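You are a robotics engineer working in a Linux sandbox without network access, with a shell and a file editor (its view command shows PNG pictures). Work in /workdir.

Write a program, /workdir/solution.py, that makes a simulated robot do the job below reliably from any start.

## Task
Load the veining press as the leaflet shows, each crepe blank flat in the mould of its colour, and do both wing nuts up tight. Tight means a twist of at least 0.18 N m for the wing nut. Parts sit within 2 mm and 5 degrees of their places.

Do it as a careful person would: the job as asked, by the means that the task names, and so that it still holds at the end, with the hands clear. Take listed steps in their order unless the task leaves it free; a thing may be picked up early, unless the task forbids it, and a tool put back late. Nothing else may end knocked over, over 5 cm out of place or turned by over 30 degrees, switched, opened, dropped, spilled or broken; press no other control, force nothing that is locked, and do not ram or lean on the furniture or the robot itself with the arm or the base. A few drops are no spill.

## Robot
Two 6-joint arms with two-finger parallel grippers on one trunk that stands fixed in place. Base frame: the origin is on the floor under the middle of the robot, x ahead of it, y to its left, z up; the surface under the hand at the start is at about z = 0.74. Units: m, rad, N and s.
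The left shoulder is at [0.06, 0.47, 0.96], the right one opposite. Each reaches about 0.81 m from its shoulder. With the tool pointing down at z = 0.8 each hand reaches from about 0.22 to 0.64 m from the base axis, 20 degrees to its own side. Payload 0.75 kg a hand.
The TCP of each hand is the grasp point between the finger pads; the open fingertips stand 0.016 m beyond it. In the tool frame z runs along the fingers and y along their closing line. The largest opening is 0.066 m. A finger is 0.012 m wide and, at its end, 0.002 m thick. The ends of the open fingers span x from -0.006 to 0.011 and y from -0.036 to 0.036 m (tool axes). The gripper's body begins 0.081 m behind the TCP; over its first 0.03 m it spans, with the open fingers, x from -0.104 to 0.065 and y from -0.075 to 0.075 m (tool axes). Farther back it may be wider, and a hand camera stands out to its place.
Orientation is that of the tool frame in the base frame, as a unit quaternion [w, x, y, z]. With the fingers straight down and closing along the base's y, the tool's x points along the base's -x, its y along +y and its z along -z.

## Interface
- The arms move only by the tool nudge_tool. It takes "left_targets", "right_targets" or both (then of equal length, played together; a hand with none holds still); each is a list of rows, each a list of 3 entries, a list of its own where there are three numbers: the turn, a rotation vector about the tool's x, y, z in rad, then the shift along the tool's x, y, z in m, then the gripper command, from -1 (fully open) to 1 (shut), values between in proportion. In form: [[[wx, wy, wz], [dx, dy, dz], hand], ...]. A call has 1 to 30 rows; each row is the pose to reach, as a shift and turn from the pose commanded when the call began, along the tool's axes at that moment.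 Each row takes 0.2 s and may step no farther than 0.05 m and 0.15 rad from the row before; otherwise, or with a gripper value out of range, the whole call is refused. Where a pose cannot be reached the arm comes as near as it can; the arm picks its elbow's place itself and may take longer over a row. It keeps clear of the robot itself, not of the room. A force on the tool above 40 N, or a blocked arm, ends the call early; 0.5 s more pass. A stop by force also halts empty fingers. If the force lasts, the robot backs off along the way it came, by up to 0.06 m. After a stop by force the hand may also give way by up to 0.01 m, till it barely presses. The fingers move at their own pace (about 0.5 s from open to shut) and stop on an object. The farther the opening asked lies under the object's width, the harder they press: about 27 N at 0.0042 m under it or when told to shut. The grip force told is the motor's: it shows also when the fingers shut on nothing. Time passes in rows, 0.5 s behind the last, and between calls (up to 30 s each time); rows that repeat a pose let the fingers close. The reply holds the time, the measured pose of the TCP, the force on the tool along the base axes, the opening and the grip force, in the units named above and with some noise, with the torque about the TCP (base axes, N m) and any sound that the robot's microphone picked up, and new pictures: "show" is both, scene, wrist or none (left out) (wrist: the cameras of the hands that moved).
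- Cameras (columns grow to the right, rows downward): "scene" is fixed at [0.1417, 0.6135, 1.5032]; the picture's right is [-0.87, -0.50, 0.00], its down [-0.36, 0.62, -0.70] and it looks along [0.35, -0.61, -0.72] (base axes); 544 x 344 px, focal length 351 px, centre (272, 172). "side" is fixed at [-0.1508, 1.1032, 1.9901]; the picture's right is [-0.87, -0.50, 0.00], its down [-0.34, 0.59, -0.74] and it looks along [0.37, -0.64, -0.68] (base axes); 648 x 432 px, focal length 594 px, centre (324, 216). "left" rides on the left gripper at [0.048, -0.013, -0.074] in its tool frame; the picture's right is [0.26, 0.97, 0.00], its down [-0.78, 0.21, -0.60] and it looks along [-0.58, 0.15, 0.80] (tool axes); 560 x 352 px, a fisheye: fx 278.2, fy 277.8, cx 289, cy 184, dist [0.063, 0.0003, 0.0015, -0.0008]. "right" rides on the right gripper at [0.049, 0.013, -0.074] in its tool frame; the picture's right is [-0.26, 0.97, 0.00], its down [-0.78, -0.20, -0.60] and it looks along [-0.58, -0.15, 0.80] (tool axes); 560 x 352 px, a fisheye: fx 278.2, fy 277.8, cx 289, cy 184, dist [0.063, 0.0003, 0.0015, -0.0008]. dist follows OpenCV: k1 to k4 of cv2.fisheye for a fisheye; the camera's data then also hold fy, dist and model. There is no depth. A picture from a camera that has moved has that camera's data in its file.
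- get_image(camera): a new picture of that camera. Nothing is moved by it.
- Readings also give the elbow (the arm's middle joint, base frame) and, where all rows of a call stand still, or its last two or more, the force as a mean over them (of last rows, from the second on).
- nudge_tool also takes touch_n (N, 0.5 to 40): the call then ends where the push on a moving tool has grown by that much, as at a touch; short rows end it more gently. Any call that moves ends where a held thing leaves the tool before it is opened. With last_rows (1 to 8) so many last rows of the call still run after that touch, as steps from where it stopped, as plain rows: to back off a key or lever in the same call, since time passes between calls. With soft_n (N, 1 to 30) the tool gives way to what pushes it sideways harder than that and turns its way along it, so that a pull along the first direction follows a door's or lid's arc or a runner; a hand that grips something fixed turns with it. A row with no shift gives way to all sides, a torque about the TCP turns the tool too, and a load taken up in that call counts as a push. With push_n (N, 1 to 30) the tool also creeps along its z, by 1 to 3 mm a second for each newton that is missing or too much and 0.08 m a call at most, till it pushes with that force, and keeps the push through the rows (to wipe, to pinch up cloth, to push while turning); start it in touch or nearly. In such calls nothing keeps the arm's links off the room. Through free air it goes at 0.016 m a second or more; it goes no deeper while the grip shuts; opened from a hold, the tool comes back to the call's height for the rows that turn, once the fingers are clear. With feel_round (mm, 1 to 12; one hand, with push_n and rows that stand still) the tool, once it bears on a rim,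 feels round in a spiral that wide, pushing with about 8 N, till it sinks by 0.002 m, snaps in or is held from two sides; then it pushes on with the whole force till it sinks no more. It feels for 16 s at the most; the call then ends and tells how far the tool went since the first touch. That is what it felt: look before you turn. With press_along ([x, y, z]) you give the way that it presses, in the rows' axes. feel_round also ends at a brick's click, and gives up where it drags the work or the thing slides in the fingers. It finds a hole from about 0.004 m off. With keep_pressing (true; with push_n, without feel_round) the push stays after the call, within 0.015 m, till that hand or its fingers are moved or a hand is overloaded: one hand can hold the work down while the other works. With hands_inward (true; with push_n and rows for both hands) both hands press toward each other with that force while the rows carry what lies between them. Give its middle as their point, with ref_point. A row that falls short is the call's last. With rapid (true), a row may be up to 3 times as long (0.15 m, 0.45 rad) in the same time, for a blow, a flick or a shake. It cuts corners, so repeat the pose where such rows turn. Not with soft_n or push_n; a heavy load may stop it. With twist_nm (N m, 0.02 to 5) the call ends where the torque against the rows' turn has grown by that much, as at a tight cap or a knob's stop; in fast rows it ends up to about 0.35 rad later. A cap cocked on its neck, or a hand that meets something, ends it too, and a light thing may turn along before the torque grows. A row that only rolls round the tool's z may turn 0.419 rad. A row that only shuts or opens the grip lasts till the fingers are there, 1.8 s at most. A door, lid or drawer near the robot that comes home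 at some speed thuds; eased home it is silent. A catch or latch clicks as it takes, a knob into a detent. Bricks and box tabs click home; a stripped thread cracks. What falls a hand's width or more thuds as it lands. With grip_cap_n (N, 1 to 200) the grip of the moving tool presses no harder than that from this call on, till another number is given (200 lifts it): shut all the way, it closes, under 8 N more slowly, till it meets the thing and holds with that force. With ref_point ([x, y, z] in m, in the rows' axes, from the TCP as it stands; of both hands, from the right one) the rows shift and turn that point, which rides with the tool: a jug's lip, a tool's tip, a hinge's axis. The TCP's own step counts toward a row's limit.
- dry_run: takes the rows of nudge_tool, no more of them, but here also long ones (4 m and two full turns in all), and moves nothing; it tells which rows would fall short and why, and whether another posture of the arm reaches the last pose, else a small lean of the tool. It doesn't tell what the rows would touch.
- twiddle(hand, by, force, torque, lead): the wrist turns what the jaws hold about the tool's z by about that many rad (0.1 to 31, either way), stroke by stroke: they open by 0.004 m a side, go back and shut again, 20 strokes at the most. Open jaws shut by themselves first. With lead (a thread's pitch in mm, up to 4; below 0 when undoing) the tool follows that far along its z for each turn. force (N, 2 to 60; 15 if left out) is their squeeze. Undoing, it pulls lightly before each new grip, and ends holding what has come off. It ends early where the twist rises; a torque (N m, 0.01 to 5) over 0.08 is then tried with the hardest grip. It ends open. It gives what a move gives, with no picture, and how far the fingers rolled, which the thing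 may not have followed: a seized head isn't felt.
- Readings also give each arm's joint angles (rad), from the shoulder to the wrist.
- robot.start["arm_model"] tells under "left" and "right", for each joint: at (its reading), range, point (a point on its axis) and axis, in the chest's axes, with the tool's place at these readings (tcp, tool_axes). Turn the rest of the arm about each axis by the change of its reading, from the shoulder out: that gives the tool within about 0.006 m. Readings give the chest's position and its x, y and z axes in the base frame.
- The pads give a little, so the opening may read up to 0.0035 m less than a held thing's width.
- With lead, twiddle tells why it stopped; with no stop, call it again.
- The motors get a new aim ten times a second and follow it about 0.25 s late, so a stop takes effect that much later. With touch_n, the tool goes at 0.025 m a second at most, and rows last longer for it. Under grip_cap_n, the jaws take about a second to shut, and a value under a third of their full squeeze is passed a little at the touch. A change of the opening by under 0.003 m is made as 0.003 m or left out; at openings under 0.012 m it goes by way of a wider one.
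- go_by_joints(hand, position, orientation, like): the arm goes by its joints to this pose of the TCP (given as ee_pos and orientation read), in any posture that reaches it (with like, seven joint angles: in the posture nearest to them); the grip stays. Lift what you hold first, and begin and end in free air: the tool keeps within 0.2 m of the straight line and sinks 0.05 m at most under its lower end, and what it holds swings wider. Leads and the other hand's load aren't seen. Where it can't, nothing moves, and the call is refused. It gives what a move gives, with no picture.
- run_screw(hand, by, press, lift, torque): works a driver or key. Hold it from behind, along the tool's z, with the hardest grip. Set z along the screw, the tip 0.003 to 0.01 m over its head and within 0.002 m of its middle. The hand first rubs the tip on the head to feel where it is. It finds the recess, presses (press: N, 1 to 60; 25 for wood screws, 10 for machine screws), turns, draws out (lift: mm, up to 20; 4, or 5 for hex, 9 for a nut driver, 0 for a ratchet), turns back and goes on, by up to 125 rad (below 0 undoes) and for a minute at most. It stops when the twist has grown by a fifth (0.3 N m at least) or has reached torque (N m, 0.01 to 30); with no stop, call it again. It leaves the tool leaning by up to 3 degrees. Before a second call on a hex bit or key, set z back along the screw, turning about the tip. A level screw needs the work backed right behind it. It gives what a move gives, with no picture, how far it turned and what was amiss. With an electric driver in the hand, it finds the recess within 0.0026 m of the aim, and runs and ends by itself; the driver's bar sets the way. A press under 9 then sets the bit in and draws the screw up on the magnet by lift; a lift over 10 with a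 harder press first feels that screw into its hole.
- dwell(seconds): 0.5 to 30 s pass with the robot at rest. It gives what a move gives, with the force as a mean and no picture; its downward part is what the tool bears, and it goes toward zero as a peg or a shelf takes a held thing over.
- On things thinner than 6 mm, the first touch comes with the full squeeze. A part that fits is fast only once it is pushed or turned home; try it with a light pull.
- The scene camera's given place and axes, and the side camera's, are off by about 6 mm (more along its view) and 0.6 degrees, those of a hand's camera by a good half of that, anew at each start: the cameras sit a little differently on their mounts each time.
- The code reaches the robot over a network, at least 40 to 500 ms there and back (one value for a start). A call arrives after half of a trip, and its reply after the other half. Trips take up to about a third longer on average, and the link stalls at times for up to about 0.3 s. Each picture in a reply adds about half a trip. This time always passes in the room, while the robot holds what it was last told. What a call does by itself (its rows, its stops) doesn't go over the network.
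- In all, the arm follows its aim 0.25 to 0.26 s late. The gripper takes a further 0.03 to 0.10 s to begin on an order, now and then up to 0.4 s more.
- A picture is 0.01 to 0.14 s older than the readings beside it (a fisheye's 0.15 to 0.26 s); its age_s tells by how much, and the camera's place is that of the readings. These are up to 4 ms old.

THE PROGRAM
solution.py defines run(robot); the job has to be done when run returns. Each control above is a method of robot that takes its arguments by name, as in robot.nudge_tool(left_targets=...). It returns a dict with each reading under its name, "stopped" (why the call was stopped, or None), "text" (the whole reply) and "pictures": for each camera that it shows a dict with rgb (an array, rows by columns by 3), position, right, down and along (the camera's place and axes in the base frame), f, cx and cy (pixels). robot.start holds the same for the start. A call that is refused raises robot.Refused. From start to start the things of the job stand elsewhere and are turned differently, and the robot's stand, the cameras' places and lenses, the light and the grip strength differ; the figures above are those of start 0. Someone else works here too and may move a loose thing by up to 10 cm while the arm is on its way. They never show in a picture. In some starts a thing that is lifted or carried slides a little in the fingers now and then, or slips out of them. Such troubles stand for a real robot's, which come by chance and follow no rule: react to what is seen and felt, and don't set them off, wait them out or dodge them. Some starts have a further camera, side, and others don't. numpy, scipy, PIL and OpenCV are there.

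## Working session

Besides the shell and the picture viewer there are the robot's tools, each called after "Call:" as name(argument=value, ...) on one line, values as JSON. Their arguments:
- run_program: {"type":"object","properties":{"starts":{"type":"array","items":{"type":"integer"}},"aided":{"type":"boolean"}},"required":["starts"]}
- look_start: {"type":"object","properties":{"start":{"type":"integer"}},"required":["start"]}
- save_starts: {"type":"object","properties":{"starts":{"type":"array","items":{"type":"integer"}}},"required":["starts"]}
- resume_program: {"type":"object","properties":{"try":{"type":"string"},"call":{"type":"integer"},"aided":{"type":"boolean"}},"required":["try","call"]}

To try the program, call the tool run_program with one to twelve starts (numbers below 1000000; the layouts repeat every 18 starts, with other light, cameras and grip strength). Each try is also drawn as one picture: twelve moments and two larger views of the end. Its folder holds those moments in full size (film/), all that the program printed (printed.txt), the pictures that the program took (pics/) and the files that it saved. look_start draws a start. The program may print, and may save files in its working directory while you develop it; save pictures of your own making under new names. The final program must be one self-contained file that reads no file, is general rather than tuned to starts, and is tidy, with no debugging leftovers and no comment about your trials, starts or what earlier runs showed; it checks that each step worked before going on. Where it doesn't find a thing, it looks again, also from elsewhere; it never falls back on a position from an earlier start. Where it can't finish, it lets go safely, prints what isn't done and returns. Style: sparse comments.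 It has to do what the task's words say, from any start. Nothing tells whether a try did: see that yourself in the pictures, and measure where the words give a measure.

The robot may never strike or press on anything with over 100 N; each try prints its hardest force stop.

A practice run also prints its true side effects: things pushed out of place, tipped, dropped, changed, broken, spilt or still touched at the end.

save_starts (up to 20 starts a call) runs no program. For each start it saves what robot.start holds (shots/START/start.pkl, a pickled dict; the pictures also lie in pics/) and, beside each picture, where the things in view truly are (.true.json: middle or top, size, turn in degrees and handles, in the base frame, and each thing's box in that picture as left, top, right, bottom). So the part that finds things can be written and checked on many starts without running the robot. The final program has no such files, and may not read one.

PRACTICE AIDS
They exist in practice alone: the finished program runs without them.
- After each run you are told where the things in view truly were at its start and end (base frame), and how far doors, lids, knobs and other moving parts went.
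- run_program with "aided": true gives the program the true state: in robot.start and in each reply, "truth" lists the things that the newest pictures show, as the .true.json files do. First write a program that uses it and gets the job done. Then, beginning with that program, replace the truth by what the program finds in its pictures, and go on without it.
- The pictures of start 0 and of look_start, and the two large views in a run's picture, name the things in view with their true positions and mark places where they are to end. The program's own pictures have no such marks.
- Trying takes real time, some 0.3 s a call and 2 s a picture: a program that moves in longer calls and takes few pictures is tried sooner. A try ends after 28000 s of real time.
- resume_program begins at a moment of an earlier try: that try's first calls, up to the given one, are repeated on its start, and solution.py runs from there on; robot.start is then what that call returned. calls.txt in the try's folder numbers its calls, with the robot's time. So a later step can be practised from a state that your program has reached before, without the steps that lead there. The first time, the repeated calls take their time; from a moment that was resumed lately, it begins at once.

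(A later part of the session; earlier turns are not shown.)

```bash
cd /workdir; cat src/p6_handling.py src/p7_nuts.py
```

```text
# ---------------------------------------------------------------- handling

WORK_SPOT = (0.31, -0.025)
RACK_SIDE, BOARD_SIDE, MIDDLE = np.array([[0.53, 0.3, TABLE + 0.026], [0.58, -0.28, TABLE], [0.55, 0.0, TABLE]])


def grasp_seat(yaw, pitch, slope, tip):
    """A thing's pose in the tool frame when the point between the fingertips is at tip, in the thing's frame."""
    axes = pointing(yaw, pitch, slope)
    return inverse(frame(np.asarray(tip) - FINGERTIP * axes[:, 2], axes))


def backed(pose, distance):
    return shifted(pose, -distance * pose[:3, 2])


def fingertips(opening):
    return np.array([(x, y * (opening / 2 + 0.001), FINGERTIP) for x in (-0.006, 0.006) for y in (1, -1)])


def on(shape, pose, other):
    """Whether something lies over a shape's top."""
    x, y, z = apply(inverse(pose), other[:3, 3])
    return abs(x) < shape.length / 2 and abs(y) < shape.width / 2 and z > shape.height - 0.004


class Handling(Bench):
    """Finding the press and moving things."""

    def locate_press(self, arm):
        """Measures the bare studs from near by, after a search if they aren't where they were."""
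        studs = Studs(self.stack, STUDS[self.bare], len(self.washered) == 2)
        spread = LEVEL if len(self.bare) == 2 else LEVEL * [1, 1, 1, 1, 1, 1e-4]
        for attempt in range(4):
            if attempt:
                top = self.top or PRESS
                height = self.stack - PLATE if self.top else 0
                found = self.find(arm, top, self.press[:3, 3] + height * Z, LEVEL)
                self.press = like(shifted(found, -height * Z), self.press, PRESS)
            points = apply(self.press, studs.edges(np.ones(3))[::4, :3])
            views = self.views_of(arm, points, (0.12, 0.2))
            pose, matched, seen = fit(studs, self.press, views, spread, (12, 8, 5, 3, 2, 1.5))
            if matched > 0.6 and seen > 0.6:
                self.press = pose
                return
        raise Trouble("the studs were not found")

    def strain(self, press):
        """How far a place of the press is from being in easy reach of both arms."""
        studs = np.linalg.norm((apply(press, STUDS) - self.right.shoulder)[:, :2], axis=1).max()
        return max(studs - 0.55, np.linalg.norm((press[:3, 3] - self.left.shoulder)[:2]) - 0.56)

    def plan_drag(self):
        """The arm, its grip on a stud and the press's way to a place near the robot, with the most room."""
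        blocks, plans = self.blocks(PRESS), []
        hand = hand_points(0.03)
        for _ in range(2500):
            arm, stud = (self.left, self.right)[self.random.integers(2)], STUDS[self.random.choice(self.bare)]
            skew, pitch, swing, dx, dy = self.random.uniform(-1, 1, 5) * [0.5, 1.0, 0.8, 0.015, 0.02]
            middle = apply(self.press, stud + max(STUD_HEIGHT - 0.025, self.stack + 0.022) * Z)
            grasp = frame(middle, pointing(np.arctan2(*(middle - arm.shoulder)[1::-1]) + skew, abs(pitch)))
            end = flat(WORK_SPOT[0] + dx, WORK_SPOT[1] + dy, TABLE, yaw_of(self.press) + swing)
            way = [blend(self.press, end, part) for part in np.linspace(0, 1, 9)]
            grasps = [pose @ inverse(self.press) @ grasp for pose in way]
            if all(arm.reaches(pose, 0.03) for pose in [shifted(grasp, 0.04 * Z), shifted(grasps[-1], 0.04 * Z)] + grasps):
                room = np.minimum([clearance(apply(pose, PRESS.hull) * [1, 1, 0] + (TABLE + 0.015) * Z, blocks) for pose in way], 0.02)
                cost = 0.5 * abs(pitch) + 0.3 * abs(swing) + 0.3 * abs(skew) + 40 * self.strain(end) - 100 * np.mean(room) - 100 * min(room)
                if all(clearance(apply(pose, hand), blocks) > 0.01 for pose in grasps):
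                    plans.append((cost, (arm, inverse(self.press) @ grasp, end)))
        if not plans:
            raise Trouble("the press can't be reached")
        return cheapest_first(plans)[0]

    def drag(self, arm, way, opening):
        """Pinches a post at the first of some poses and takes it through the others. Returns the motion made."""
        arm.grip(opening)
        self.travel(arm, self.raised(arm, way[0], way[0][2, 3] + 0.045))
        arm.line(way[0])
        arm.settle(way[0], 0.002)
        arm.grip(0)
        start = arm.pose
        if arm.opening > 0.003:
            arm.run_through([arm.joints(pose) for pose in way], 0.008)
            arm.settle(way[-1], 0.004, tries=2)
        motion = arm.pose @ inverse(start)
        arm.grip(opening)
        arm.line(self.raised(arm, arm.pose, arm.pose[2, 3] + 0.045))
        arm.grip(WIDEST)
        return motion

    def drag_press(self):
        arm, grasp, end = self.plan_drag()
        self.locate_press(arm)
        moved = self.drag(arm, [blend(self.press, end, part) @ grasp for part in np.linspace(0, 1, 30)], 0.04) @ self.press
        self.press = flat(*moved[:2, 3], TABLE, yaw_of(moved))

    def drag_board(self, shift):
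        """Slides the blank board by an empty peg."""
        arm, hand, options = self.right, hand_points(0.024), []
        for (k, peg), yaw, pitch in itertools.product(enumerate(PEGS), np.arange(-1.5, 1.6, 0.25), (0, 0.2, 0.4)):
            grasp = backed(frame(apply(self.board, peg), pointing(yaw, pitch)), FINGERTIP)
            room = clearance(apply(grasp, hand) + 0.01 * Z, self.blocks(BOARD))
            if room > 0.002 and all(arm.reaches(pose, 0.03) for pose in (grasp, shifted(grasp, shift))):
                options.append((k + pitch + 0.1 * abs(yaw) - 100 * min(room, 0.012), grasp))
        if not options:
            raise Trouble("no peg of the blank board is free")
        grasp = cheapest_first(options)[0]
        moved = self.drag(arm, [shifted(grasp, part * shift) for part in np.linspace(0, 1, 15)], 0.024)[:3, 3]
        before, self.board = self.board, shifted(self.board, shift)
        self.board = like(self.measure(arm, BOARD, self.board, LEVEL), before, BOARD)
        for shape, pose in self.loose.items():
            if on(BOARD, before, pose):
                self.loose[shape] = self.board @ inverse(before) @ pose

    def choose_seat(self, arm, shape, pose, seats, opening, goals=()):
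        """The first of some grips that the arm can take, and with which it reaches one of the goals, if any."""
        hand, blocks = hand_points(opening), self.blocks(shape)
        for seat in seats:
            grasp = pose @ inverse(seat)
            if (all(arm.reaches(p, 0.03) for p in (grasp, backed(grasp, 0.035), shifted(grasp, 0.012 * Z)))
                    and clearance(apply(grasp, hand), blocks) > 0.0005
                    and (not goals or self.placing(arm, shape, seat, goals) is not None)):
                return seat
        return None

    def release_pose(self, shape, seat, goal, floor):
        """The tool's pose that leaves a held thing at its goal, or as near over it as the fingertips can go."""
        grasp = goal @ inverse(seat)
        lowest = apply(grasp, fingertips(shape.width + 0.006))[:, 2].min()
        return shifted(grasp, max(floor + 0.0015 - lowest, 0) * Z)

    def placing(self, arm, shape, seat, goals):
        """The goal for a held thing that is the easiest to reach, from over the studs down."""
        hand, blocks, options = hand_points(shape.width + 0.006), self.blocks(), []
        for goal in goals:
            low = self.release_pose(shape, seat, goal, TABLE + self.stack)
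            high = shifted(goal @ inverse(seat), (TABLE + STUD_HEIGHT + 0.012 - goal[2, 3]) * Z)
            if arm.reaches(low, 0.03) and arm.reaches(high, 0.03) and clearance(apply(low, hand), blocks) > 0:
                options.append((abs(arm.joints(low)[5]), goal))
        return cheapest_first(options)[0] if options else None

    def pick(self, arm, shape, pose, seat, opening, force, width=None):
        """Takes a thing from a measured pose and lifts it."""
        self.take_turn(arm)
        arm.grip(opening)
        self.travel(arm, backed(pose @ inverse(seat), 0.035))
        view = self.snap(arm)
        spread, axes = np.array([0.003, 0.003, 0.001 if shape.length > 0.1 else 1e-5, 0.003, 0.003, 0.03]), np.eye(3)
        if shape in NUTS:
            spread, axes = nut_freedom(pose)
            spread[2] = 1e-5
        now, matched, _ = fit(shape, pose, [view], spread, (8, 5, 3, 2, 1.5), axes)
        if matched < 0.45 or (shape.colour not in SHINY and coloured(shape, now, view) < 0.5):
            raise Trouble(f"the {shape.name} is no longer where it was")
        grasp = now @ inverse(seat)
        arm.line(backed(grasp, 0.008))
        arm.settle(backed(grasp, 0.008), 0.0015)
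        arm.line(grasp)
        arm.settle(grasp, 0.0012, tries=4, height=1)
        if clearance(apply(grasp, fingertips(opening)), self.blocks(shape)) < 0.001:
            arm.line(shifted(arm.pose, -0.0025 * Z), 0.003)
        arm.grip(0, force)
        arm.pinched = width or np.ptp(apply(seat, shape.hull)[:, 1])
        if arm.opening < arm.pinched - 0.004:
            self.release(arm, opening)
            raise Trouble(f"the fingers missed the {shape.name}")
        del self.loose[shape]
        arm.held = shape, inverse(arm.pose) @ now
        arm.line(self.raised(arm, arm.pose, arm.pose[2, 3] + 0.03))
        self.snap(arm, width is None)

    def thread(self, arm, place, sink):
        """Gets a held thing's holes so far over the studs, by light tries. Place is its goal in the press's frame."""
        shape = arm.held[0]
        for attempt in range(9):
            if attempt % 3 == 0:
                self.locate_press(arm)
                top = shifted(self.press @ place, (STUD_HEIGHT - place[2, 3]) * Z)
                self.travel(arm, shifted(top, 0.012 * Z) @ inverse(arm.held[1]))
                self.snap(arm, True)
            self.hover(arm, shifted(top, min(0.0003 * (attempt // 2), 0.001) * heading(2.4 * attempt) + 0.002 * Z))
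            self.note(top, arm)
            arm.line(shifted(arm.pose, (top[2, 3] - sink - (arm.pose @ arm.held[1])[2, 3]) * Z), 0.003)
            self.snap(arm, True)
            self.note(top, arm)
            now = inverse(top) @ arm.pose @ arm.held[1]
            if apply(now, shape.holes)[:, 2].max() < -0.45 * sink and tilt_of(now) < 0.16:
                return
            arm.line(shifted(arm.pose, (sink + 0.008) * Z))
            self.snap(arm, True)
        raise Trouble(f"the {shape.name} would not go over the studs")

    def hover(self, arm, goal, within=0.0004):
        """Brings a held thing to rest at a pose in free air, as exactly as the arm can."""
        pose = goal @ inverse(arm.held[1])
        arm.line(shifted(pose, 0.002 * Z))
        return arm.settle(pose, within, apply(arm.held[1], arm.held[0].holes), 12, 0.3)

    def note(self, top, arm):
        pass

    def release(self, arm, width):
        arm.grip(width)
        arm.held = None
        arm.line(self.raised(arm, backed(arm.target, 0.02), TABLE + STUD_HEIGHT + 0.03))



# ---------------------------------------------------------------- standing the nuts up and doing them up

# Pairs of points by which a nut can be pinched.
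SPAN, HUB, ENDS, *SLANTS = 1e-3 * np.array([[[-19.4, 0, 16], [19.4, 0, 16]], [[0, -8, 7], [0, 8, 7]], [[0, 0, 0], [0, 0, 12]],
                                            [[-8, 0, 0], [18.4, 0, 21]], [[8, 0, 0], [-18.4, 0, 21]]])
SPARE_SPOTS = [(x, y) for y in (-0.36, -0.29, -0.43, -0.22) for x in (0.3, 0.34, 0.27)]


def jaw_gap(seat):
    """An opening that clears a nut which is to sit so in the hand."""
    return min(2 * abs(apply(seat, NUT.hull)[:, 1]).max() + 0.009, WIDEST)


def nut_seat(pose, pair, side, skew, pitch, share=1.0, depth=0.008):
    """A grip on a nut as it lies. The fingertips go so far past the lower of the points, or down to what it lies on."""
    start, end = apply(pose, pair)
    line = side * unit(end - start)
    axes = pointing(np.arctan2(-line[0], line[1]) + skew, pitch, share * np.arcsin(line[2]))
    low = max(min(start[2], end[2]) - depth, apply(pose, NUT.hull)[:, 2].min())
    height = low + 0.006 * abs(axes[2, 0]) + np.linalg.norm(end - start) / 2 * abs(axes[2, 1])
    middle = (start + end) / 2
    return inverse(frame(middle + ((height - middle[2]) / axes[2, 2] - FINGERTIP) * axes[:, 2], axes)) @ pose


def left_tipped(seat):
    """How far from upright a nut so held must be left, as the hand can't lean farther over the table."""
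    return np.arccos(-seat[2, 2]) - (0.93 if seat[0, 2] < 0 else 0.75)


def nut_grips(pose):
    """Grips for moving a nut, each with its risk and the width that it pinches at least."""
    for pair, risk in ((SPAN, 0), (HUB, 0), (ENDS, 0.3), (SLANTS[0], 0.6), (SLANTS[1], 0.6)):
        start, end = apply(pose, pair)
        rise, width = abs(unit(end - start)[2]), 0.8 * np.linalg.norm((end - start)[:2])
        for skew, pitch, side, share, depth in itertools.product(
                (0, 0.15, -0.15, 0.3, -0.3, 0.45, -0.45), np.arange(-0.7, 0.95, 0.1), (1, -1), (1, 0.5), (0.008, 0.003)):
            if rise < 0.65:
                slant = 0.6 * abs(pitch) + 5 * rise * (1 - share) + 2 * max(rise - 0.35, 0)
                yield risk + slant + 3 * abs(skew) - 20 * depth, nut_seat(pose, pair, side, skew, pitch, share, depth), width


HUB_SEATS = [grasp_seat(yaw, 0, 0, (0, 0, 0.003)) for yaw in (0, np.pi)]
HUB_GAP, TURNING_GAP, MOST_TIPPED = 0.03, 0.052, 0.6
THREAD_PITCH, THREAD_START, TIGHT = 0.00125, 0.0088, 0.4


class Fastening(Handling):
    """The wing nuts."""

    def feasible(self, arm, grasp, opening, blocks):
        if not all(arm.reaches(pose, 0.03) for pose in (grasp, backed(grasp, 0.035), shifted(grasp, 0.02 * Z))):
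            return False
        points = hand_points(opening)
        return (clearance(apply(grasp, points) + 0.003 * Z, blocks) > 0.0005
                and clearance(apply(grasp, points[points[:, 2] < -0.04]), blocks) > 0.008)

    def setting_down(self, arm, nut, seat, goals, most):
        """The tool's pose that leaves a held nut at one of some goals, or tipped from it by as little as need be."""
        blocks, gap = self.blocks(nut), jaw_gap(seat)
        for tipped in np.arange(0, most, 0.05):
            for goal in goals:
                tool = goal @ inverse(seat)
                tool = turned(tool, tipped * unit(np.cross(tool[:3, 2], -Z) + 1e-9), apply(goal, NUT.middle))
                lowest = min(apply(tool @ seat, NUT.hull)[:, 2].min(), apply(tool, fingertips(gap))[:, 2].min())
                tool = shifted(tool, (TABLE - lowest) * Z)
                if self.feasible(arm, tool, gap, blocks):
                    return tool
        return None

    def lying_places(self, arm, spots, blocks):
        """Poses of a lying nut from which it is easily stood up, also if it lands somewhat turned."""
        options = []
        for x, y in spots[:5]:
            goals = [flat(x, y, TABLE + HUB_RADIUS, yaw) @ frame(axes=turn(1.5 * X)) for yaw in np.arange(16) * np.pi / 8]
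            seats = [min((nut_seat(goal, SPAN, side, 0, pitch) for side in (1, -1) for pitch in (-0.2, 0.2)), key=left_tipped) for goal in goals]
            hard = np.array([not self.feasible(arm, goal @ inverse(seat), jaw_gap(seat), blocks) for goal, seat in zip(goals, seats)], int)
            options += zip(sum(np.roll(hard, k) * (3 - abs(k)) for k in range(-2, 3)), goals)
        return [goal @ flat(0, 0, 0, yaw) for goal in cheapest_first(options)[:12] for yaw in (0, np.pi)]

    def shift_nut(self, arm, nut):
        """Stands a nut up on a spare spot, or lays it there so that this can be done next."""
        pose, blocks = self.loose[nut], self.blocks(nut)
        spots = [(x, y) for x, y in SPARE_SPOTS if distances(np.array([[x, y, TABLE]]), blocks)[0] > 0.045]
        grips = cheapest_first((risk + (max(left_tipped(seat) - 0.45, 0) * 3 if left_tipped(seat) < MOST_TIPPED else 0.9)
                                + self.random.uniform(0, 0.05), (seat, width)) for risk, seat, width in nut_grips(pose))
        seat, width = next((g for g in grips if self.feasible(arm, pose @ inverse(g[0]), jaw_gap(g[0]), blocks)), (None, None))
        if seat is None:
            raise Trouble("a wing nut can't be taken as it lies")
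        self.pick(arm, nut, pose, seat, jaw_gap(seat), 7, width)
        upright = [flat(x, y, TABLE, yaw) for x, y in spots for yaw in np.arange(16) * np.pi / 8]
        tool = self.setting_down(arm, nut, arm.held[1], upright, MOST_TIPPED + 0.1)
        if tool is None:
            tool = self.setting_down(arm, nut, arm.held[1], self.lying_places(arm, spots, blocks), 1.6)
        if tool is None:
            raise Trouble("there is no room to put a wing nut down")
        self.travel(arm, shifted(tool, 0.02 * Z))
        arm.line(shifted(tool, 0.004 * Z))
        arm.settle(shifted(tool, 0.004 * Z), 0.001, tries=3, height=1)
        arm.line(shifted(tool, -0.001 * Z), 0.003)
        self.loose[nut] = arm.pose @ arm.held[1]
        self.release(arm, jaw_gap(arm.held[1]))
        arm.grip(WIDEST)

    def stand_nut(self, arm, nut):
        """Gets a nut upright to where it can be taken from straight above. Returns its pose and the grip."""
        for _ in range(5):
            pose = self.locate(arm, nut, BOARD_SIDE)
            level = flat(*pose[:3, 3], yaw_of(pose))
            seats = sorted(HUB_SEATS, key=lambda seat: abs(arm.joints(level @ inverse(seat))[5]))
            seat = self.choose_seat(arm, nut, level, seats, HUB_GAP) if tilt_of(pose) < 0.12 else None
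            if seat is not None:
                return level, seat
            self.shift_nut(arm, nut)
        raise Trouble("a wing nut would not stand")
```

```bash
cd /workdir; cat src/p8_job.py; cat dev/dbg.py dev/setup.py dev/e29.py dev/e31.py
```

```text
# ---------------------------------------------------------------- the job

def plate_seats():
    return cheapest_first(
        (abs(pitch + 0.05) + 4 * abs(slope) + 12 * abs(shift) + depth, grasp_seat(yaw, pitch, slope, (shift, 0, depth * 0.003)))
        for yaw in (0, np.pi) for pitch in np.arange(-0.3, 0.31, 0.1) for slope in np.arange(-0.36, 0.37, 0.03)
        for shift in (0, 0.015, -0.015) for depth in (-1, 0, 0.7))


def blank_seats():
    return cheapest_first(
        (abs(pitch) + 3 * abs(skew) + 100 * depth,
         grasp_seat(yaw + skew, pitch, 0, (0.005 * np.sin(pitch) + 0.008 * abs(skew) * np.sign(pitch)) * heading(yaw + skew) + depth * Z))
        for yaw in (0, np.pi) for skew in np.arange(-0.5, 0.51, 0.1) for pitch in np.arange(-0.7, 0.71, 0.05) for depth in (-0.002, 0.0006))


def washer_seats():
    return cheapest_first(
        (abs(pitch) + 0.1 * abs(yaw) + depth / 2, grasp_seat(yaw, pitch, 0, (0, 0, depth * 0.0025)))
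        for yaw in np.arange(-3, 3.1, 0.25) for pitch in np.arange(-0.7, 0.71, 0.1) for depth in (-1, 0.4))


class Job(Fastening):
    def get_bearings(self):
        """Calibrates both arms on the things as they lie, and brings them into one frame."""
        left, right = self.left, self.right
        for arm in (left, right):
            arm.resync()
        self.peer(right, frame((0.36, -0.28, 1.0), pointing(0)))
        self.calibrate(right, [BOARD], BOARD_SIDE)
        self.press, = self.calibrate(right, [PRESS], MIDDLE, 7)
        self.board = like(right.groups[0][0], flat(0, 0, 0, -np.pi / 2), BOARD)
        self.peer(left, frame((0.36, 0.28, 1.0), pointing(0)))
        moulds = [PETAL_MOULD, LEAF_MOULD, COVER_MOULD]
        self.calibrate(left, moulds, RACK_SIDE)
        shift = self.press[:3, 3] - self.calibrate(left, [PRESS], self.press[:3, 3], 7)[0][:3, 3]
        left.errors[MOUNT][:3] += shift
        for group in left.groups:
            group[0] = shifted(group[0], shift)
        self.loose.update({shape: group[0] for shape, group in zip(moulds, left.groups)})
        self.rack = flat(*(self.loose[PETAL_MOULD] + self.loose[COVER_MOULD])[:2, 3] / 2, TABLE, yaw_of(self.loose[LEAF_MOULD]))
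        self.loose[PRESSURE_PLATE] = self.find(left, PRESSURE_PLATE, RACK_SIDE)
        self.loose[LEAF_BLANK] = self.board @ frame((0, 0.1, 0.026))
        self.loose[PETAL_BLANK] = self.board @ frame((0, 0.035, 0.026))

    def bring_press(self):
        self.drag_press()
        for arm in (self.right, self.left):
            self.press, = self.calibrate(arm, [PRESS], self.press[:3, 3], 7)

    def bring_board(self):
        toward = (self.right.shoulder - self.loose[LEAF_BLANK][:3, 3]) * [1, 1, 0]
        self.drag_board(unit(toward) * (np.linalg.norm(toward) - 0.585))

    def fetch(self, arm, shape, seats, opening, force, places):
        """Picks a thing up. Returns the one of its places in the press's frame that it can be brought to."""
        pose = self.measure(arm, shape, self.loose[shape])
        if pose is None:
            pose = self.find(arm, shape, self.loose[shape][:3, 3])
        self.loose[shape] = pose
        goals = [self.press @ place for place in places]
        seat = self.choose_seat(arm, shape, pose, seats, opening, goals)
        if seat is None:
            raise Trouble(f"the {shape.name} can't be taken as it lies")
        self.pick(arm, shape, pose, seat, opening, force)
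        goal = self.placing(arm, shape, arm.held[1], goals)
        if goal is None:
            raise Trouble(f"the {shape.name} can't be brought to its place as it is held")
        return inverse(self.press) @ goal

    def stack_plate(self, shape):
        arm = self.left
        place = self.fetch(arm, shape, plate_seats(), WIDEST, 200, [flat(0, 0, self.stack, yaw) for yaw in (0, np.pi)])
        self.thread(arm, place, 0.008)
        arm.line(self.release_pose(shape, arm.held[1], self.press @ place, TABLE + self.stack), 0.008)
        self.release(arm, WIDEST)
        self.stack, self.top = self.stack + PLATE, shape
        self.measure(arm, shape, self.press @ place)

    def lay_blank(self, shape):
        arm = self.right
        place = self.fetch(arm, shape, blank_seats(), 0.042, 5, [flat(0, 0, self.stack - POCKET, yaw) for yaw in (0, np.pi)])
        self.locate_press(arm)
        self.travel(arm, shifted(self.press @ place, 0.025 * Z) @ inverse(arm.held[1]))
        for height in (0.006, 0.0):
            self.snap(arm)
            low = shifted(self.release_pose(shape, arm.held[1], self.press @ place, TABLE + self.stack + 0.0005), height * Z)
            arm.line(low)
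            arm.settle(low, 0.0005 + height / 5, [arm.held[1][:3, 3]], 8, 0.4)
        self.note(self.press @ place, arm)
        self.release(arm, 0.042)
        arm.grip(WIDEST)
        self.measure(arm, shape, self.press @ place)
        self.measure(arm, self.top, self.press @ frame((0, 0, self.stack - PLATE)))

    def put_washer(self, stud):
        arm = self.right
        WASHER = WASHERS[stud]
        self.loose[WASHER] = self.board @ frame((0.06 if stud else -0.06, -0.1, 0.026))
        places = [flat(*STUDS[stud, :2], self.stack, yaw) for yaw in np.arange(0, 6.2, 0.3)]
        place = self.fetch(arm, WASHER, washer_seats(), 0.04, 200, places)
        self.thread(arm, place, 0.007)
        arm.line(self.release_pose(WASHER, arm.held[1], self.press @ place, TABLE + self.stack), 0.005)
        self.release(arm, 0.04)
        arm.grip(WIDEST)
        self.measure(arm, WASHER, self.press @ place)

import pickle as _pk, time as _tm, traceback as _tb
np.set_printoptions(precision=2,suppress=True,linewidth=200)
_F=open('dbg.txt','w');STORE=[];VIEWS=[];_T=[0.0];NC=[0]
def D(*a): print('%4.0f #%d'%(_T[0],NC[0]),*a,file=_F,flush=True)
def err(a,b): return np.r_[(a[:3,3]-b[:3,3])*1e3,np.degrees(rotvec(a@inverse(b)))]
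def P6(p): return 'None' if p is None else '(%.1f %.1f %.1f yaw %.1f tilt %.1f roll %.0f)'%(*(p[:3,3]*1e3),np.degrees(yaw_of(p)),np.degrees(tilt_of(p)),np.degrees(np.arcsin(p[2,0])))
def extra(o): return [l for l in o['text'].split('\n') if not l.startswith(('left_','right_','time','chest','left joints','right joints'))]
def dump(x=None): _pk.dump(dict(store=STORE,views=VIEWS,x=x),open('log.pkl','wb'))
_read=Arm.read
def _r(self,reply):
    _read(self,reply)
    if reply is not self.robot.start: NC[0]+=1
    _T[0]=reply['time']
    if reply['stopped'] or 'out of reach' in reply['text']: D('  STOP',self.side,reply['stopped'],extra(reply))
    for side,p in (reply.get('pictures') or {}).items():
        if side==self.side: VIEWS.append(dict(n=NC[0],side=side,pic=p,errors=self.errors.copy(),seat=getattr(self,'seat',None),tones=self.table_tones,opening=self.opening,q=self.q.copy()))
Arm.read=_r
def trace(cls,name,show=lambda r:P6(r) if isinstance(r,np.ndarray) else str(r)[:60]):
    f=getattr(cls,name)
    def g(self,*a,**k):
        d=' '.join(getattr(x,'name',getattr(x,'side','')) for x in a).strip()
        try: r=f(self,*a,**k)
        except Trouble as e: D(name,d,'TROUBLE',e);raise
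        D(name,d,'->',show(r));return r
    setattr(cls,name,g)
def guarded(f):
    def run(robot):
        t=_tm.process_time()
        try: f(robot)
        except Exception: D(_tb.format_exc())
        D('cpu %.0f'%(_tm.process_time()-t));dump()
    return run
for n in('measure','find','drag_press'): trace(Job,n)
trace(Job,'choose_seat',lambda s:'None' if s is None else 'pos %s toolz %s tooly %s'%(inverse(s)[:3,3]*1e3,inverse(s)[:3,2],inverse(s)[:3,1]))
_cal=Bench.calibrate
def _c(self,arm,*a):
    r=_cal(self,arm,*a);D('calibrate',arm.side,[P6(p) for p in r],'typ %.2f'%arm.typical,arm.errors[:6]*1e3,arm.errors[17:20]*1e3);return r
Bench.calibrate=_c
_fit=fit
def fit(shape,pose,views,*a,**k):
    r=_fit(shape,pose,views,*a,**k)
    if VERBOSE[0] or shape.name=='studs' : D('   fit',shape.name,len(views),P6(r[0]),'m %.2f s %.2f'%r[1:],'moved',err(r[0],pose))
    return r
VERBOSE=[0]
_cb=calibrate
def calibrate(arm,views,things):
    r=_cb(arm,views,things)
    if r is None: D('   calibrate FAILED',getattr(arm,'typical',None))
    return r
def key(s): return s.name+(str(WASHERS.index(s)) if s in WASHERS else str(NUTS.index(s)) if s in NUTS else '')
def save(J,name):
    import copy
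    S={k:v for k,v in J.__dict__.items() if k not in('left','right','parked','loose','top','random')}
    S['loose']={key(k):v for k,v in J.loose.items()};S['top']=J.top and J.top.name;S['parked']=[a.side for a in J.parked]
    for a in(J.left,J.right): S[a.side]={k:v for k,v in a.__dict__.items() if k not in('robot','groups','view','reply','held')}
    _pk.dump(S,open(name+'.pkl','wb'));D('SAVED',name,'at call',NC[0])
def restore(robot,S):
    J=Job.__new__(Job);J.__dict__.update(S);J.random=np.random.default_rng(1);J.washered={True:[0,1],False:[]}[S['washered']] if isinstance(S['washered'],bool) else S['washered']
    by={key(s):s for s in [*globals().values(),*WASHERS,*NUTS] if isinstance(s,(Shape,Nut))}
    J.loose={by[k]:v for k,v in S['loose'].items() if k in by};J.top=by.get(S['top'])
    for side in('left','right'):
        a=Arm.__new__(Arm);a.__dict__.update(S[side]);a.pinched=0;a.robot=robot;a.groups=[];a.view=a.held=None;a.reply=robot.start;setattr(J,side,a)
    J.parked={getattr(J,s) for s in S['parked']}
    return J
_hp=held_pose
def held_pose(shape,view,seat):
    p=_hp(shape,view,seat)
    if p is None: D('   held: LOST');return p
    m=fit(shape,p,[view],IN_HAND,(1.5,))[1];e=err(inverse(view.hand())@p,seat)
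    if m<0.6 or abs(e[:3]).max()>0.8 or abs(e).max()>3: D('   held',shape.name,'m %.2f'%m,'moved',e)
    return p
Job.note=lambda self,top,arm:D('   at',(apply(inverse(top)@arm.pose@arm.held[1],arm.held[0].holes if len(arm.held[0].holes) else np.zeros((1,3)))-(arm.held[0].holes if len(arm.held[0].holes) else 0)).ravel()*1e3,'open %.1f'%(arm.opening*1e3))
_pick=Handling.pick
def _p(self,arm,shape,pose,seat,*a):
    g=pose@inverse(seat);D('pick',shape.name,'at',P6(pose),'toolz',g[:3,2],'tooly',g[:3,1],'seat',seat[:3,3]*1e3,a)
    _pick(self,arm,shape,pose,seat,*a);D('   picked open %.1f'%(arm.opening*1e3),'vs plan',err(arm.held[1],seat))
Job.pick=_p
_sd=Job.setting_down
def _s(self,arm,nut,seat,*a):
    t=_sd(self,arm,nut,seat,*a);D('setting_down',t if t is None else 'nut %s toolz %s'%(P6(t@seat),t[:3,2]));return t
Job.setting_down=_s
#,lambda s:'None' if s is None else 'pos %s toolz %s'%(s[:3,3]*1e3,s[:3,2]))
def truth(arm,name):
    return [([round(v,4) for v in t['centre']],t.get('yaw'),t.get('tilt')) for t in arm.reply.get('truth',[]) if name in t['name']]

def TT(J,*names):
    o=J.right.robot.get_image(camera='scene');NC[0]+=1
    D('TRUTH',[(t['name'][:12],[round(v*1e3,1) for v in t['centre']],t.get('yaw'),t.get('tilt')) for t in o.get('truth',[]) if any(n in t['name'] for n in names)])
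@guarded
def run(robot):
    J=Job(robot);J.get_bearings();save(J,'s0')
    J.bring_press();J.bring_board();D('strain',J.strain(J.press));save(J,'s1')
    J.stack_plate(LEAF_MOULD);J.lay_blank(LEAF_BLANK);TT(J,'leaf','base');save(J,'s2')
    J.stack_plate(PETAL_MOULD);J.lay_blank(PETAL_BLANK);TT(J,'petal','base');save(J,'s3')
    J.stack_plate(COVER_MOULD);J.stack_plate(PRESSURE_PLATE);save(J,'s4')
    J.put_washer(0);J.put_washer(1);J.washered=True;TT(J,'washer','base','nut');save(J,'s5')

@guarded
def run(robot):
    J=restore(robot,STATE);arm=J.right;n=NUTS[0];pose=J.loose[n]
    seat=min((nut_seat(pose,HUB,s,0,0,0,0.004) for s in(1,-1)),key=lambda s:abs(arm.joints(pose@inverse(s))[5]))
    J.pick(arm,n,pose,seat,0.03,200)
    goals=[J.press@flat(*STUDS[0,:2],J.stack+0.003,yaw) for yaw in np.arange(0,6.28,0.1)]
    place=inverse(J.press)@min(goals,key=lambda g:abs(arm.joints(g@inverse(arm.held[1]))[5]+2.7))
    J.thread(arm,place,0.008)
    top=J.press@frame(STUDS[0]+STUD_HEIGHT*Z);seat=arm.held[1]
    def st(tag,look=True):
        f,t=arm.reply['right_contact_force'],arm.reply['right_torque'];ex=extra(arm.reply)
        if look: arm.look()
        now=arm.pose@seat
        D(tag,(now[:3,3]-top[:3,3])*1e3,'q6 %.2f lag %.3f'%(arm.q[5],arm.aim[5]-arm.q[5]),'open %.1f'%(arm.opening*1e3),f,t,[t for t in truth(arm,'nut') if t[0][2]>0.8],truth(arm,'base'),ex)
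    for k in range(3):
        arm.line(shifted(arm.target,-0.002*Z),0.003);st('down')
    for k in range(5): arm.roll(1.05);st('turn')
    for k in range(14):
        arm.grip(0.052);z=arm.pose[2,3];arm.held=None
        arm.goal=arm.q.copy();arm.send([arm.resting(arm.q)]);arm.roll(-np.pi)
        g=shifted(arm.pose,(top[:3,3]-(arm.pose@seat)[:3,3])*[1,1,0]+(z-arm.pose[2,3])*Z)
        arm.settle(g,0.0006,tries=4)
        arm.grip(0);st('grip',False)
        arm.line(shifted(arm.target,-0.002*Z),0.003)
        ok=arm.roll(np.pi,0.15,twist_nm=0.12);st('stroke %d'%k)
        if not ok: break
    arm.held=None
    save(J,'s7')
    for k in range(8):
        arm.roll(0.03);st('more',k%2)
```

```bash
cd /workdir; cat dev/e33.py dev/e34.py tmp/off.py tmp/t44.py tmp/sub.py tmp/emb.py tmp/last.sh build.sh; ls runs | tail -20; nproc; free -g
```

```text
@guarded
def run(robot):
    J=Job(robot);arm=J.right
    for a in(J.left,J.right): a.resync()
    J.peer(arm,frame((0.36,-0.28,1.0),pointing(0)))
    J.calibrate(arm,[BOARD],BOARD_SIDE);J.press,=J.calibrate(arm,[PRESS],MIDDLE,7)
    J.board=like(arm.groups[0][0],flat(0,0,0,-np.pi/2),BOARD)
    J.loose[LEAF_BLANK]=J.board@frame((0,0.1,0.026));J.loose[PETAL_BLANK]=J.board@frame((0,0.035,0.026))
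    for w,x in zip(WASHERS,(-0.06,0.06)): J.loose[w]=J.board@frame((x,-0.1,0.026))
    for n in NUTS: J.locate(arm,n,BOARD_SIDE)
    J.bring_board();save(J,'s1')
    for n in NUTS:
        for k in range(3):
            try: p,s=J.stand_nut(arm,n);D('STOOD',P6(p),truth(arm,'nut'));break
            except Trouble as e:
                D('TROUBLE',e);arm.held=None;arm.grip(WIDEST)

_g=Arm.grip
def _gg(self,w,f=200):
    z=self.pose;r=_g(self,w,f)
    if w==0:
        t=apply(self.pose,fingertips(0.04));D('   closed: open %.1f'%(self.opening*1e3),'tips z',t[:,2]*1e3,'force',self.reply['right_contact_force']);self.send([self.aim],show='wrist')
    return r
Arm.grip=_gg
def topple(J,arm,n):
    pose=J.loose[n];blocks=J.blocks(n)
    seat=next(s for p in(0.7,-0.7,0.6,-0.6,0.5,-0.5,0.4,-0.4,0.3,-0.3,0.2,0) for side in(1,-1) for s in[nut_seat(pose,SPAN,side,0,p)] if J.feasible(arm,pose@inverse(s),jaw_gap(s),blocks))
    J.pick(arm,n,pose,seat,jaw_gap(seat),7,0.03)
    tool=J.setting_down(arm,n,arm.held[1],J.lying_places(arm,[(0.3,-0.36)],blocks),1.6)
    J.travel(arm,shifted(tool,0.01*Z));arm.line(tool,0.003);J.loose[n]=arm.pose@arm.held[1];J.release(arm,0.05);arm.grip(WIDEST)
@guarded
def run(robot):
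    J=restore(robot,STATE);arm=J.right;n=NUTS[0]
    for k in range(20):
        try:
            pose=J.locate(arm,n,BOARD_SIDE)
            if tilt_of(pose)<0.1: topple(J,arm,n)
            else: J.shift_nut(arm,n)
        except Trouble as e:
            D('TROUBLE',e);arm.held=None;arm.grip(WIDEST)
import pickle,sys,time,glob
sys.path.insert(0,'/workdir/tmp')
from mont import mont
for f in sorted(glob.glob('/workdir/src/p[0-4]*.py')): exec(compile(open(f).read(),f,'exec'))
np.set_printoptions(precision=2,suppress=True,linewidth=200)
def err(a,b): return np.r_[(a[:3,3]-b[:3,3])*1e3,np.degrees(rotvec(a@inverse(b)))]
class R:
    def __init__(s,start): s.start=start
def draw(view,items=(),sc=1,mask=False):
    im=np.clip(view.image[...,::-1]*170,0,255).astype(np.uint8)
    if mask: im[view.clear<0.5]=(80,0,80)
    im=cv2.resize(im,None,fx=sc,fy=sc,interpolation=cv2.INTER_CUBIC)
    for shape,pose in items:
        E=shape.edges(apply(inverse(pose),view.place()[:3,3]))
        for u in view.project(apply(pose,E[:,:3])):
            x,y=np.round((u+.5)*sc-.5).astype(int)
            if 0<=x<im.shape[1] and 0<=y<im.shape[0]: im[y,x]=(0,0,255) if shape.colour not in('magenta',) else (255,255,0)
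    return im
class FakeArm(Arm):
    def __init__(s,d,errors=None):
        s.side=d['side'];s.sign=1 if s.side=='left' else -1;s.shoulder=np.array([0.06,0.47*s.sign,0.96]);s.errors=d['errors'] if errors is None else errors
        s.errors=np.pad(s.errors,(0,21-len(s.errors)))
        s.seat=d['seat'];s.table_tones=d['tones'];s.opening=d['opening']
        s.q=d['q'] if 'q' in d else solve_joints(s.shoulder,camera_of(d['pic'])@inverse(s.seat))
def load(run):
    import os
    if run=='last': run=sorted(glob.glob('/workdir/runs/*'),key=os.path.getmtime)[-1]
    return pickle.load(open(run+'/log.pkl','rb'))
def view_at(L,n,side=None,errors=None):
    d=[v for v in L['views'] if v['n']<=n and v['seat'] is not None and side in(None,v['side'])][-1]
    v=View(d['pic'],FakeArm(d,errors));v.n=d['n'];v.opening=d['opening'];return v
def views_in(L,a,b):
    ns=[v['n'] for v in L['views'] if a<=v['n']<=b and v['seat'] is not None]
    return [view_at(L,n) for n in ns if n+1 not in ns]
def crop(view,items,centre,half,sc):
    im=draw(view,items,sc);u=((view.project(np.array(centre))+.5)*sc).astype(int);h=half*sc
    im=cv2.copyMakeBorder(im,h,h,h,h,0);u=np.clip(u,0,[im.shape[1]-2*h,im.shape[0]-2*h]);return im[u[1]:u[1]+2*h,u[0]:u[0]+2*h]
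exec(open('/workdir/tmp/off.py').read())
ims=[];good=0
for run,a,b,true in (('runs/051_start7',382,506,[(0.321,-0.358),(0.605,-0.17)]),('runs/049_start3',1,79,[(0.617,-0.437),(0.555,-0.34)]),('runs/049_start7',1,73,[(0.605,-0.17),(0.506,-0.357)])):
  L=load(run);E=L['views'][-1]['errors']
  for v in views_in(L,a,b):
    v.arm.errors=E
    S=brass_spots([v],NUT_HEIGHTS)
    for t in true:
        p=np.r_[t,0.755];d=np.linalg.norm(v.place()[:3,3]-p)
        if v.sees(p+np.c_[circle(0.02),np.zeros(24)]).all() and d<0.42:
            if any(np.linalg.norm(s[:2]-t)<0.03 for s in S): good+=1
            else: print('missed',run,v.n,t,'%.2f'%d);im=crop(v,[],p,40,2);cv2.putText(im,'miss',(2,14),0,.5,(0,0,255));ims.append(im)
    for s in S:
        if min(np.linalg.norm(s[:2]-t) for t in true)>0.03 and 0.17<s[0] and abs(s[1])<0.6: ims.append(crop(v,[],s,40,2));print('false',run,v.n,s*1e3)
print(good)
ims+=[0*ims[0]]*(-len(ims)%9)
cv2.imwrite('tmp/a.png',np.vstack([np.hstack(ims[k:k+9]) for k in range(0,len(ims),9)]))
def sub(f,pairs):
    s=open(f).read()
    for a,b in pairs:
        assert s.count(a)==1,(f,a,s.count(a))
        s=s.replace(a,b)
    open(f,'w').write(s)
def between(f,start,end,new):
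    s=open(f).read();i=s.index(start);j=s.index(end,i+1) if end else len(s)
    open(f,'w').write(s[:i]+new+s[j:])
import sys,base64,zlib
b=base64.b64encode(zlib.compress(open(sys.argv[1],'rb').read())).decode()
open('/workdir/dev/state.py','w').write('\nimport base64,zlib\nSTATE=_pk.loads(zlib.decompress(base64.b64decode("%s")))\n'%b)
ls -d /workdir/runs/*| tail -${1:-1}
#!/bin/sh
cd /workdir; cat src/p[1-8]*.py "$@" > solution.py; python3 -m py_compile solution.py
033_start1
034_start1
035_start1
036_start1
037_start1
038_start1
039_start1
040_start1
041_start1
042_start1
043_start1
044_start1
045_start1
046_start1
047_start1
048_start1
049_start3
049_start7
050_start7
051_start7
2
               total        used        free      shared  buff/cache   available
Mem:               3           0           3           0           0           3
Swap:              0           0           0
```

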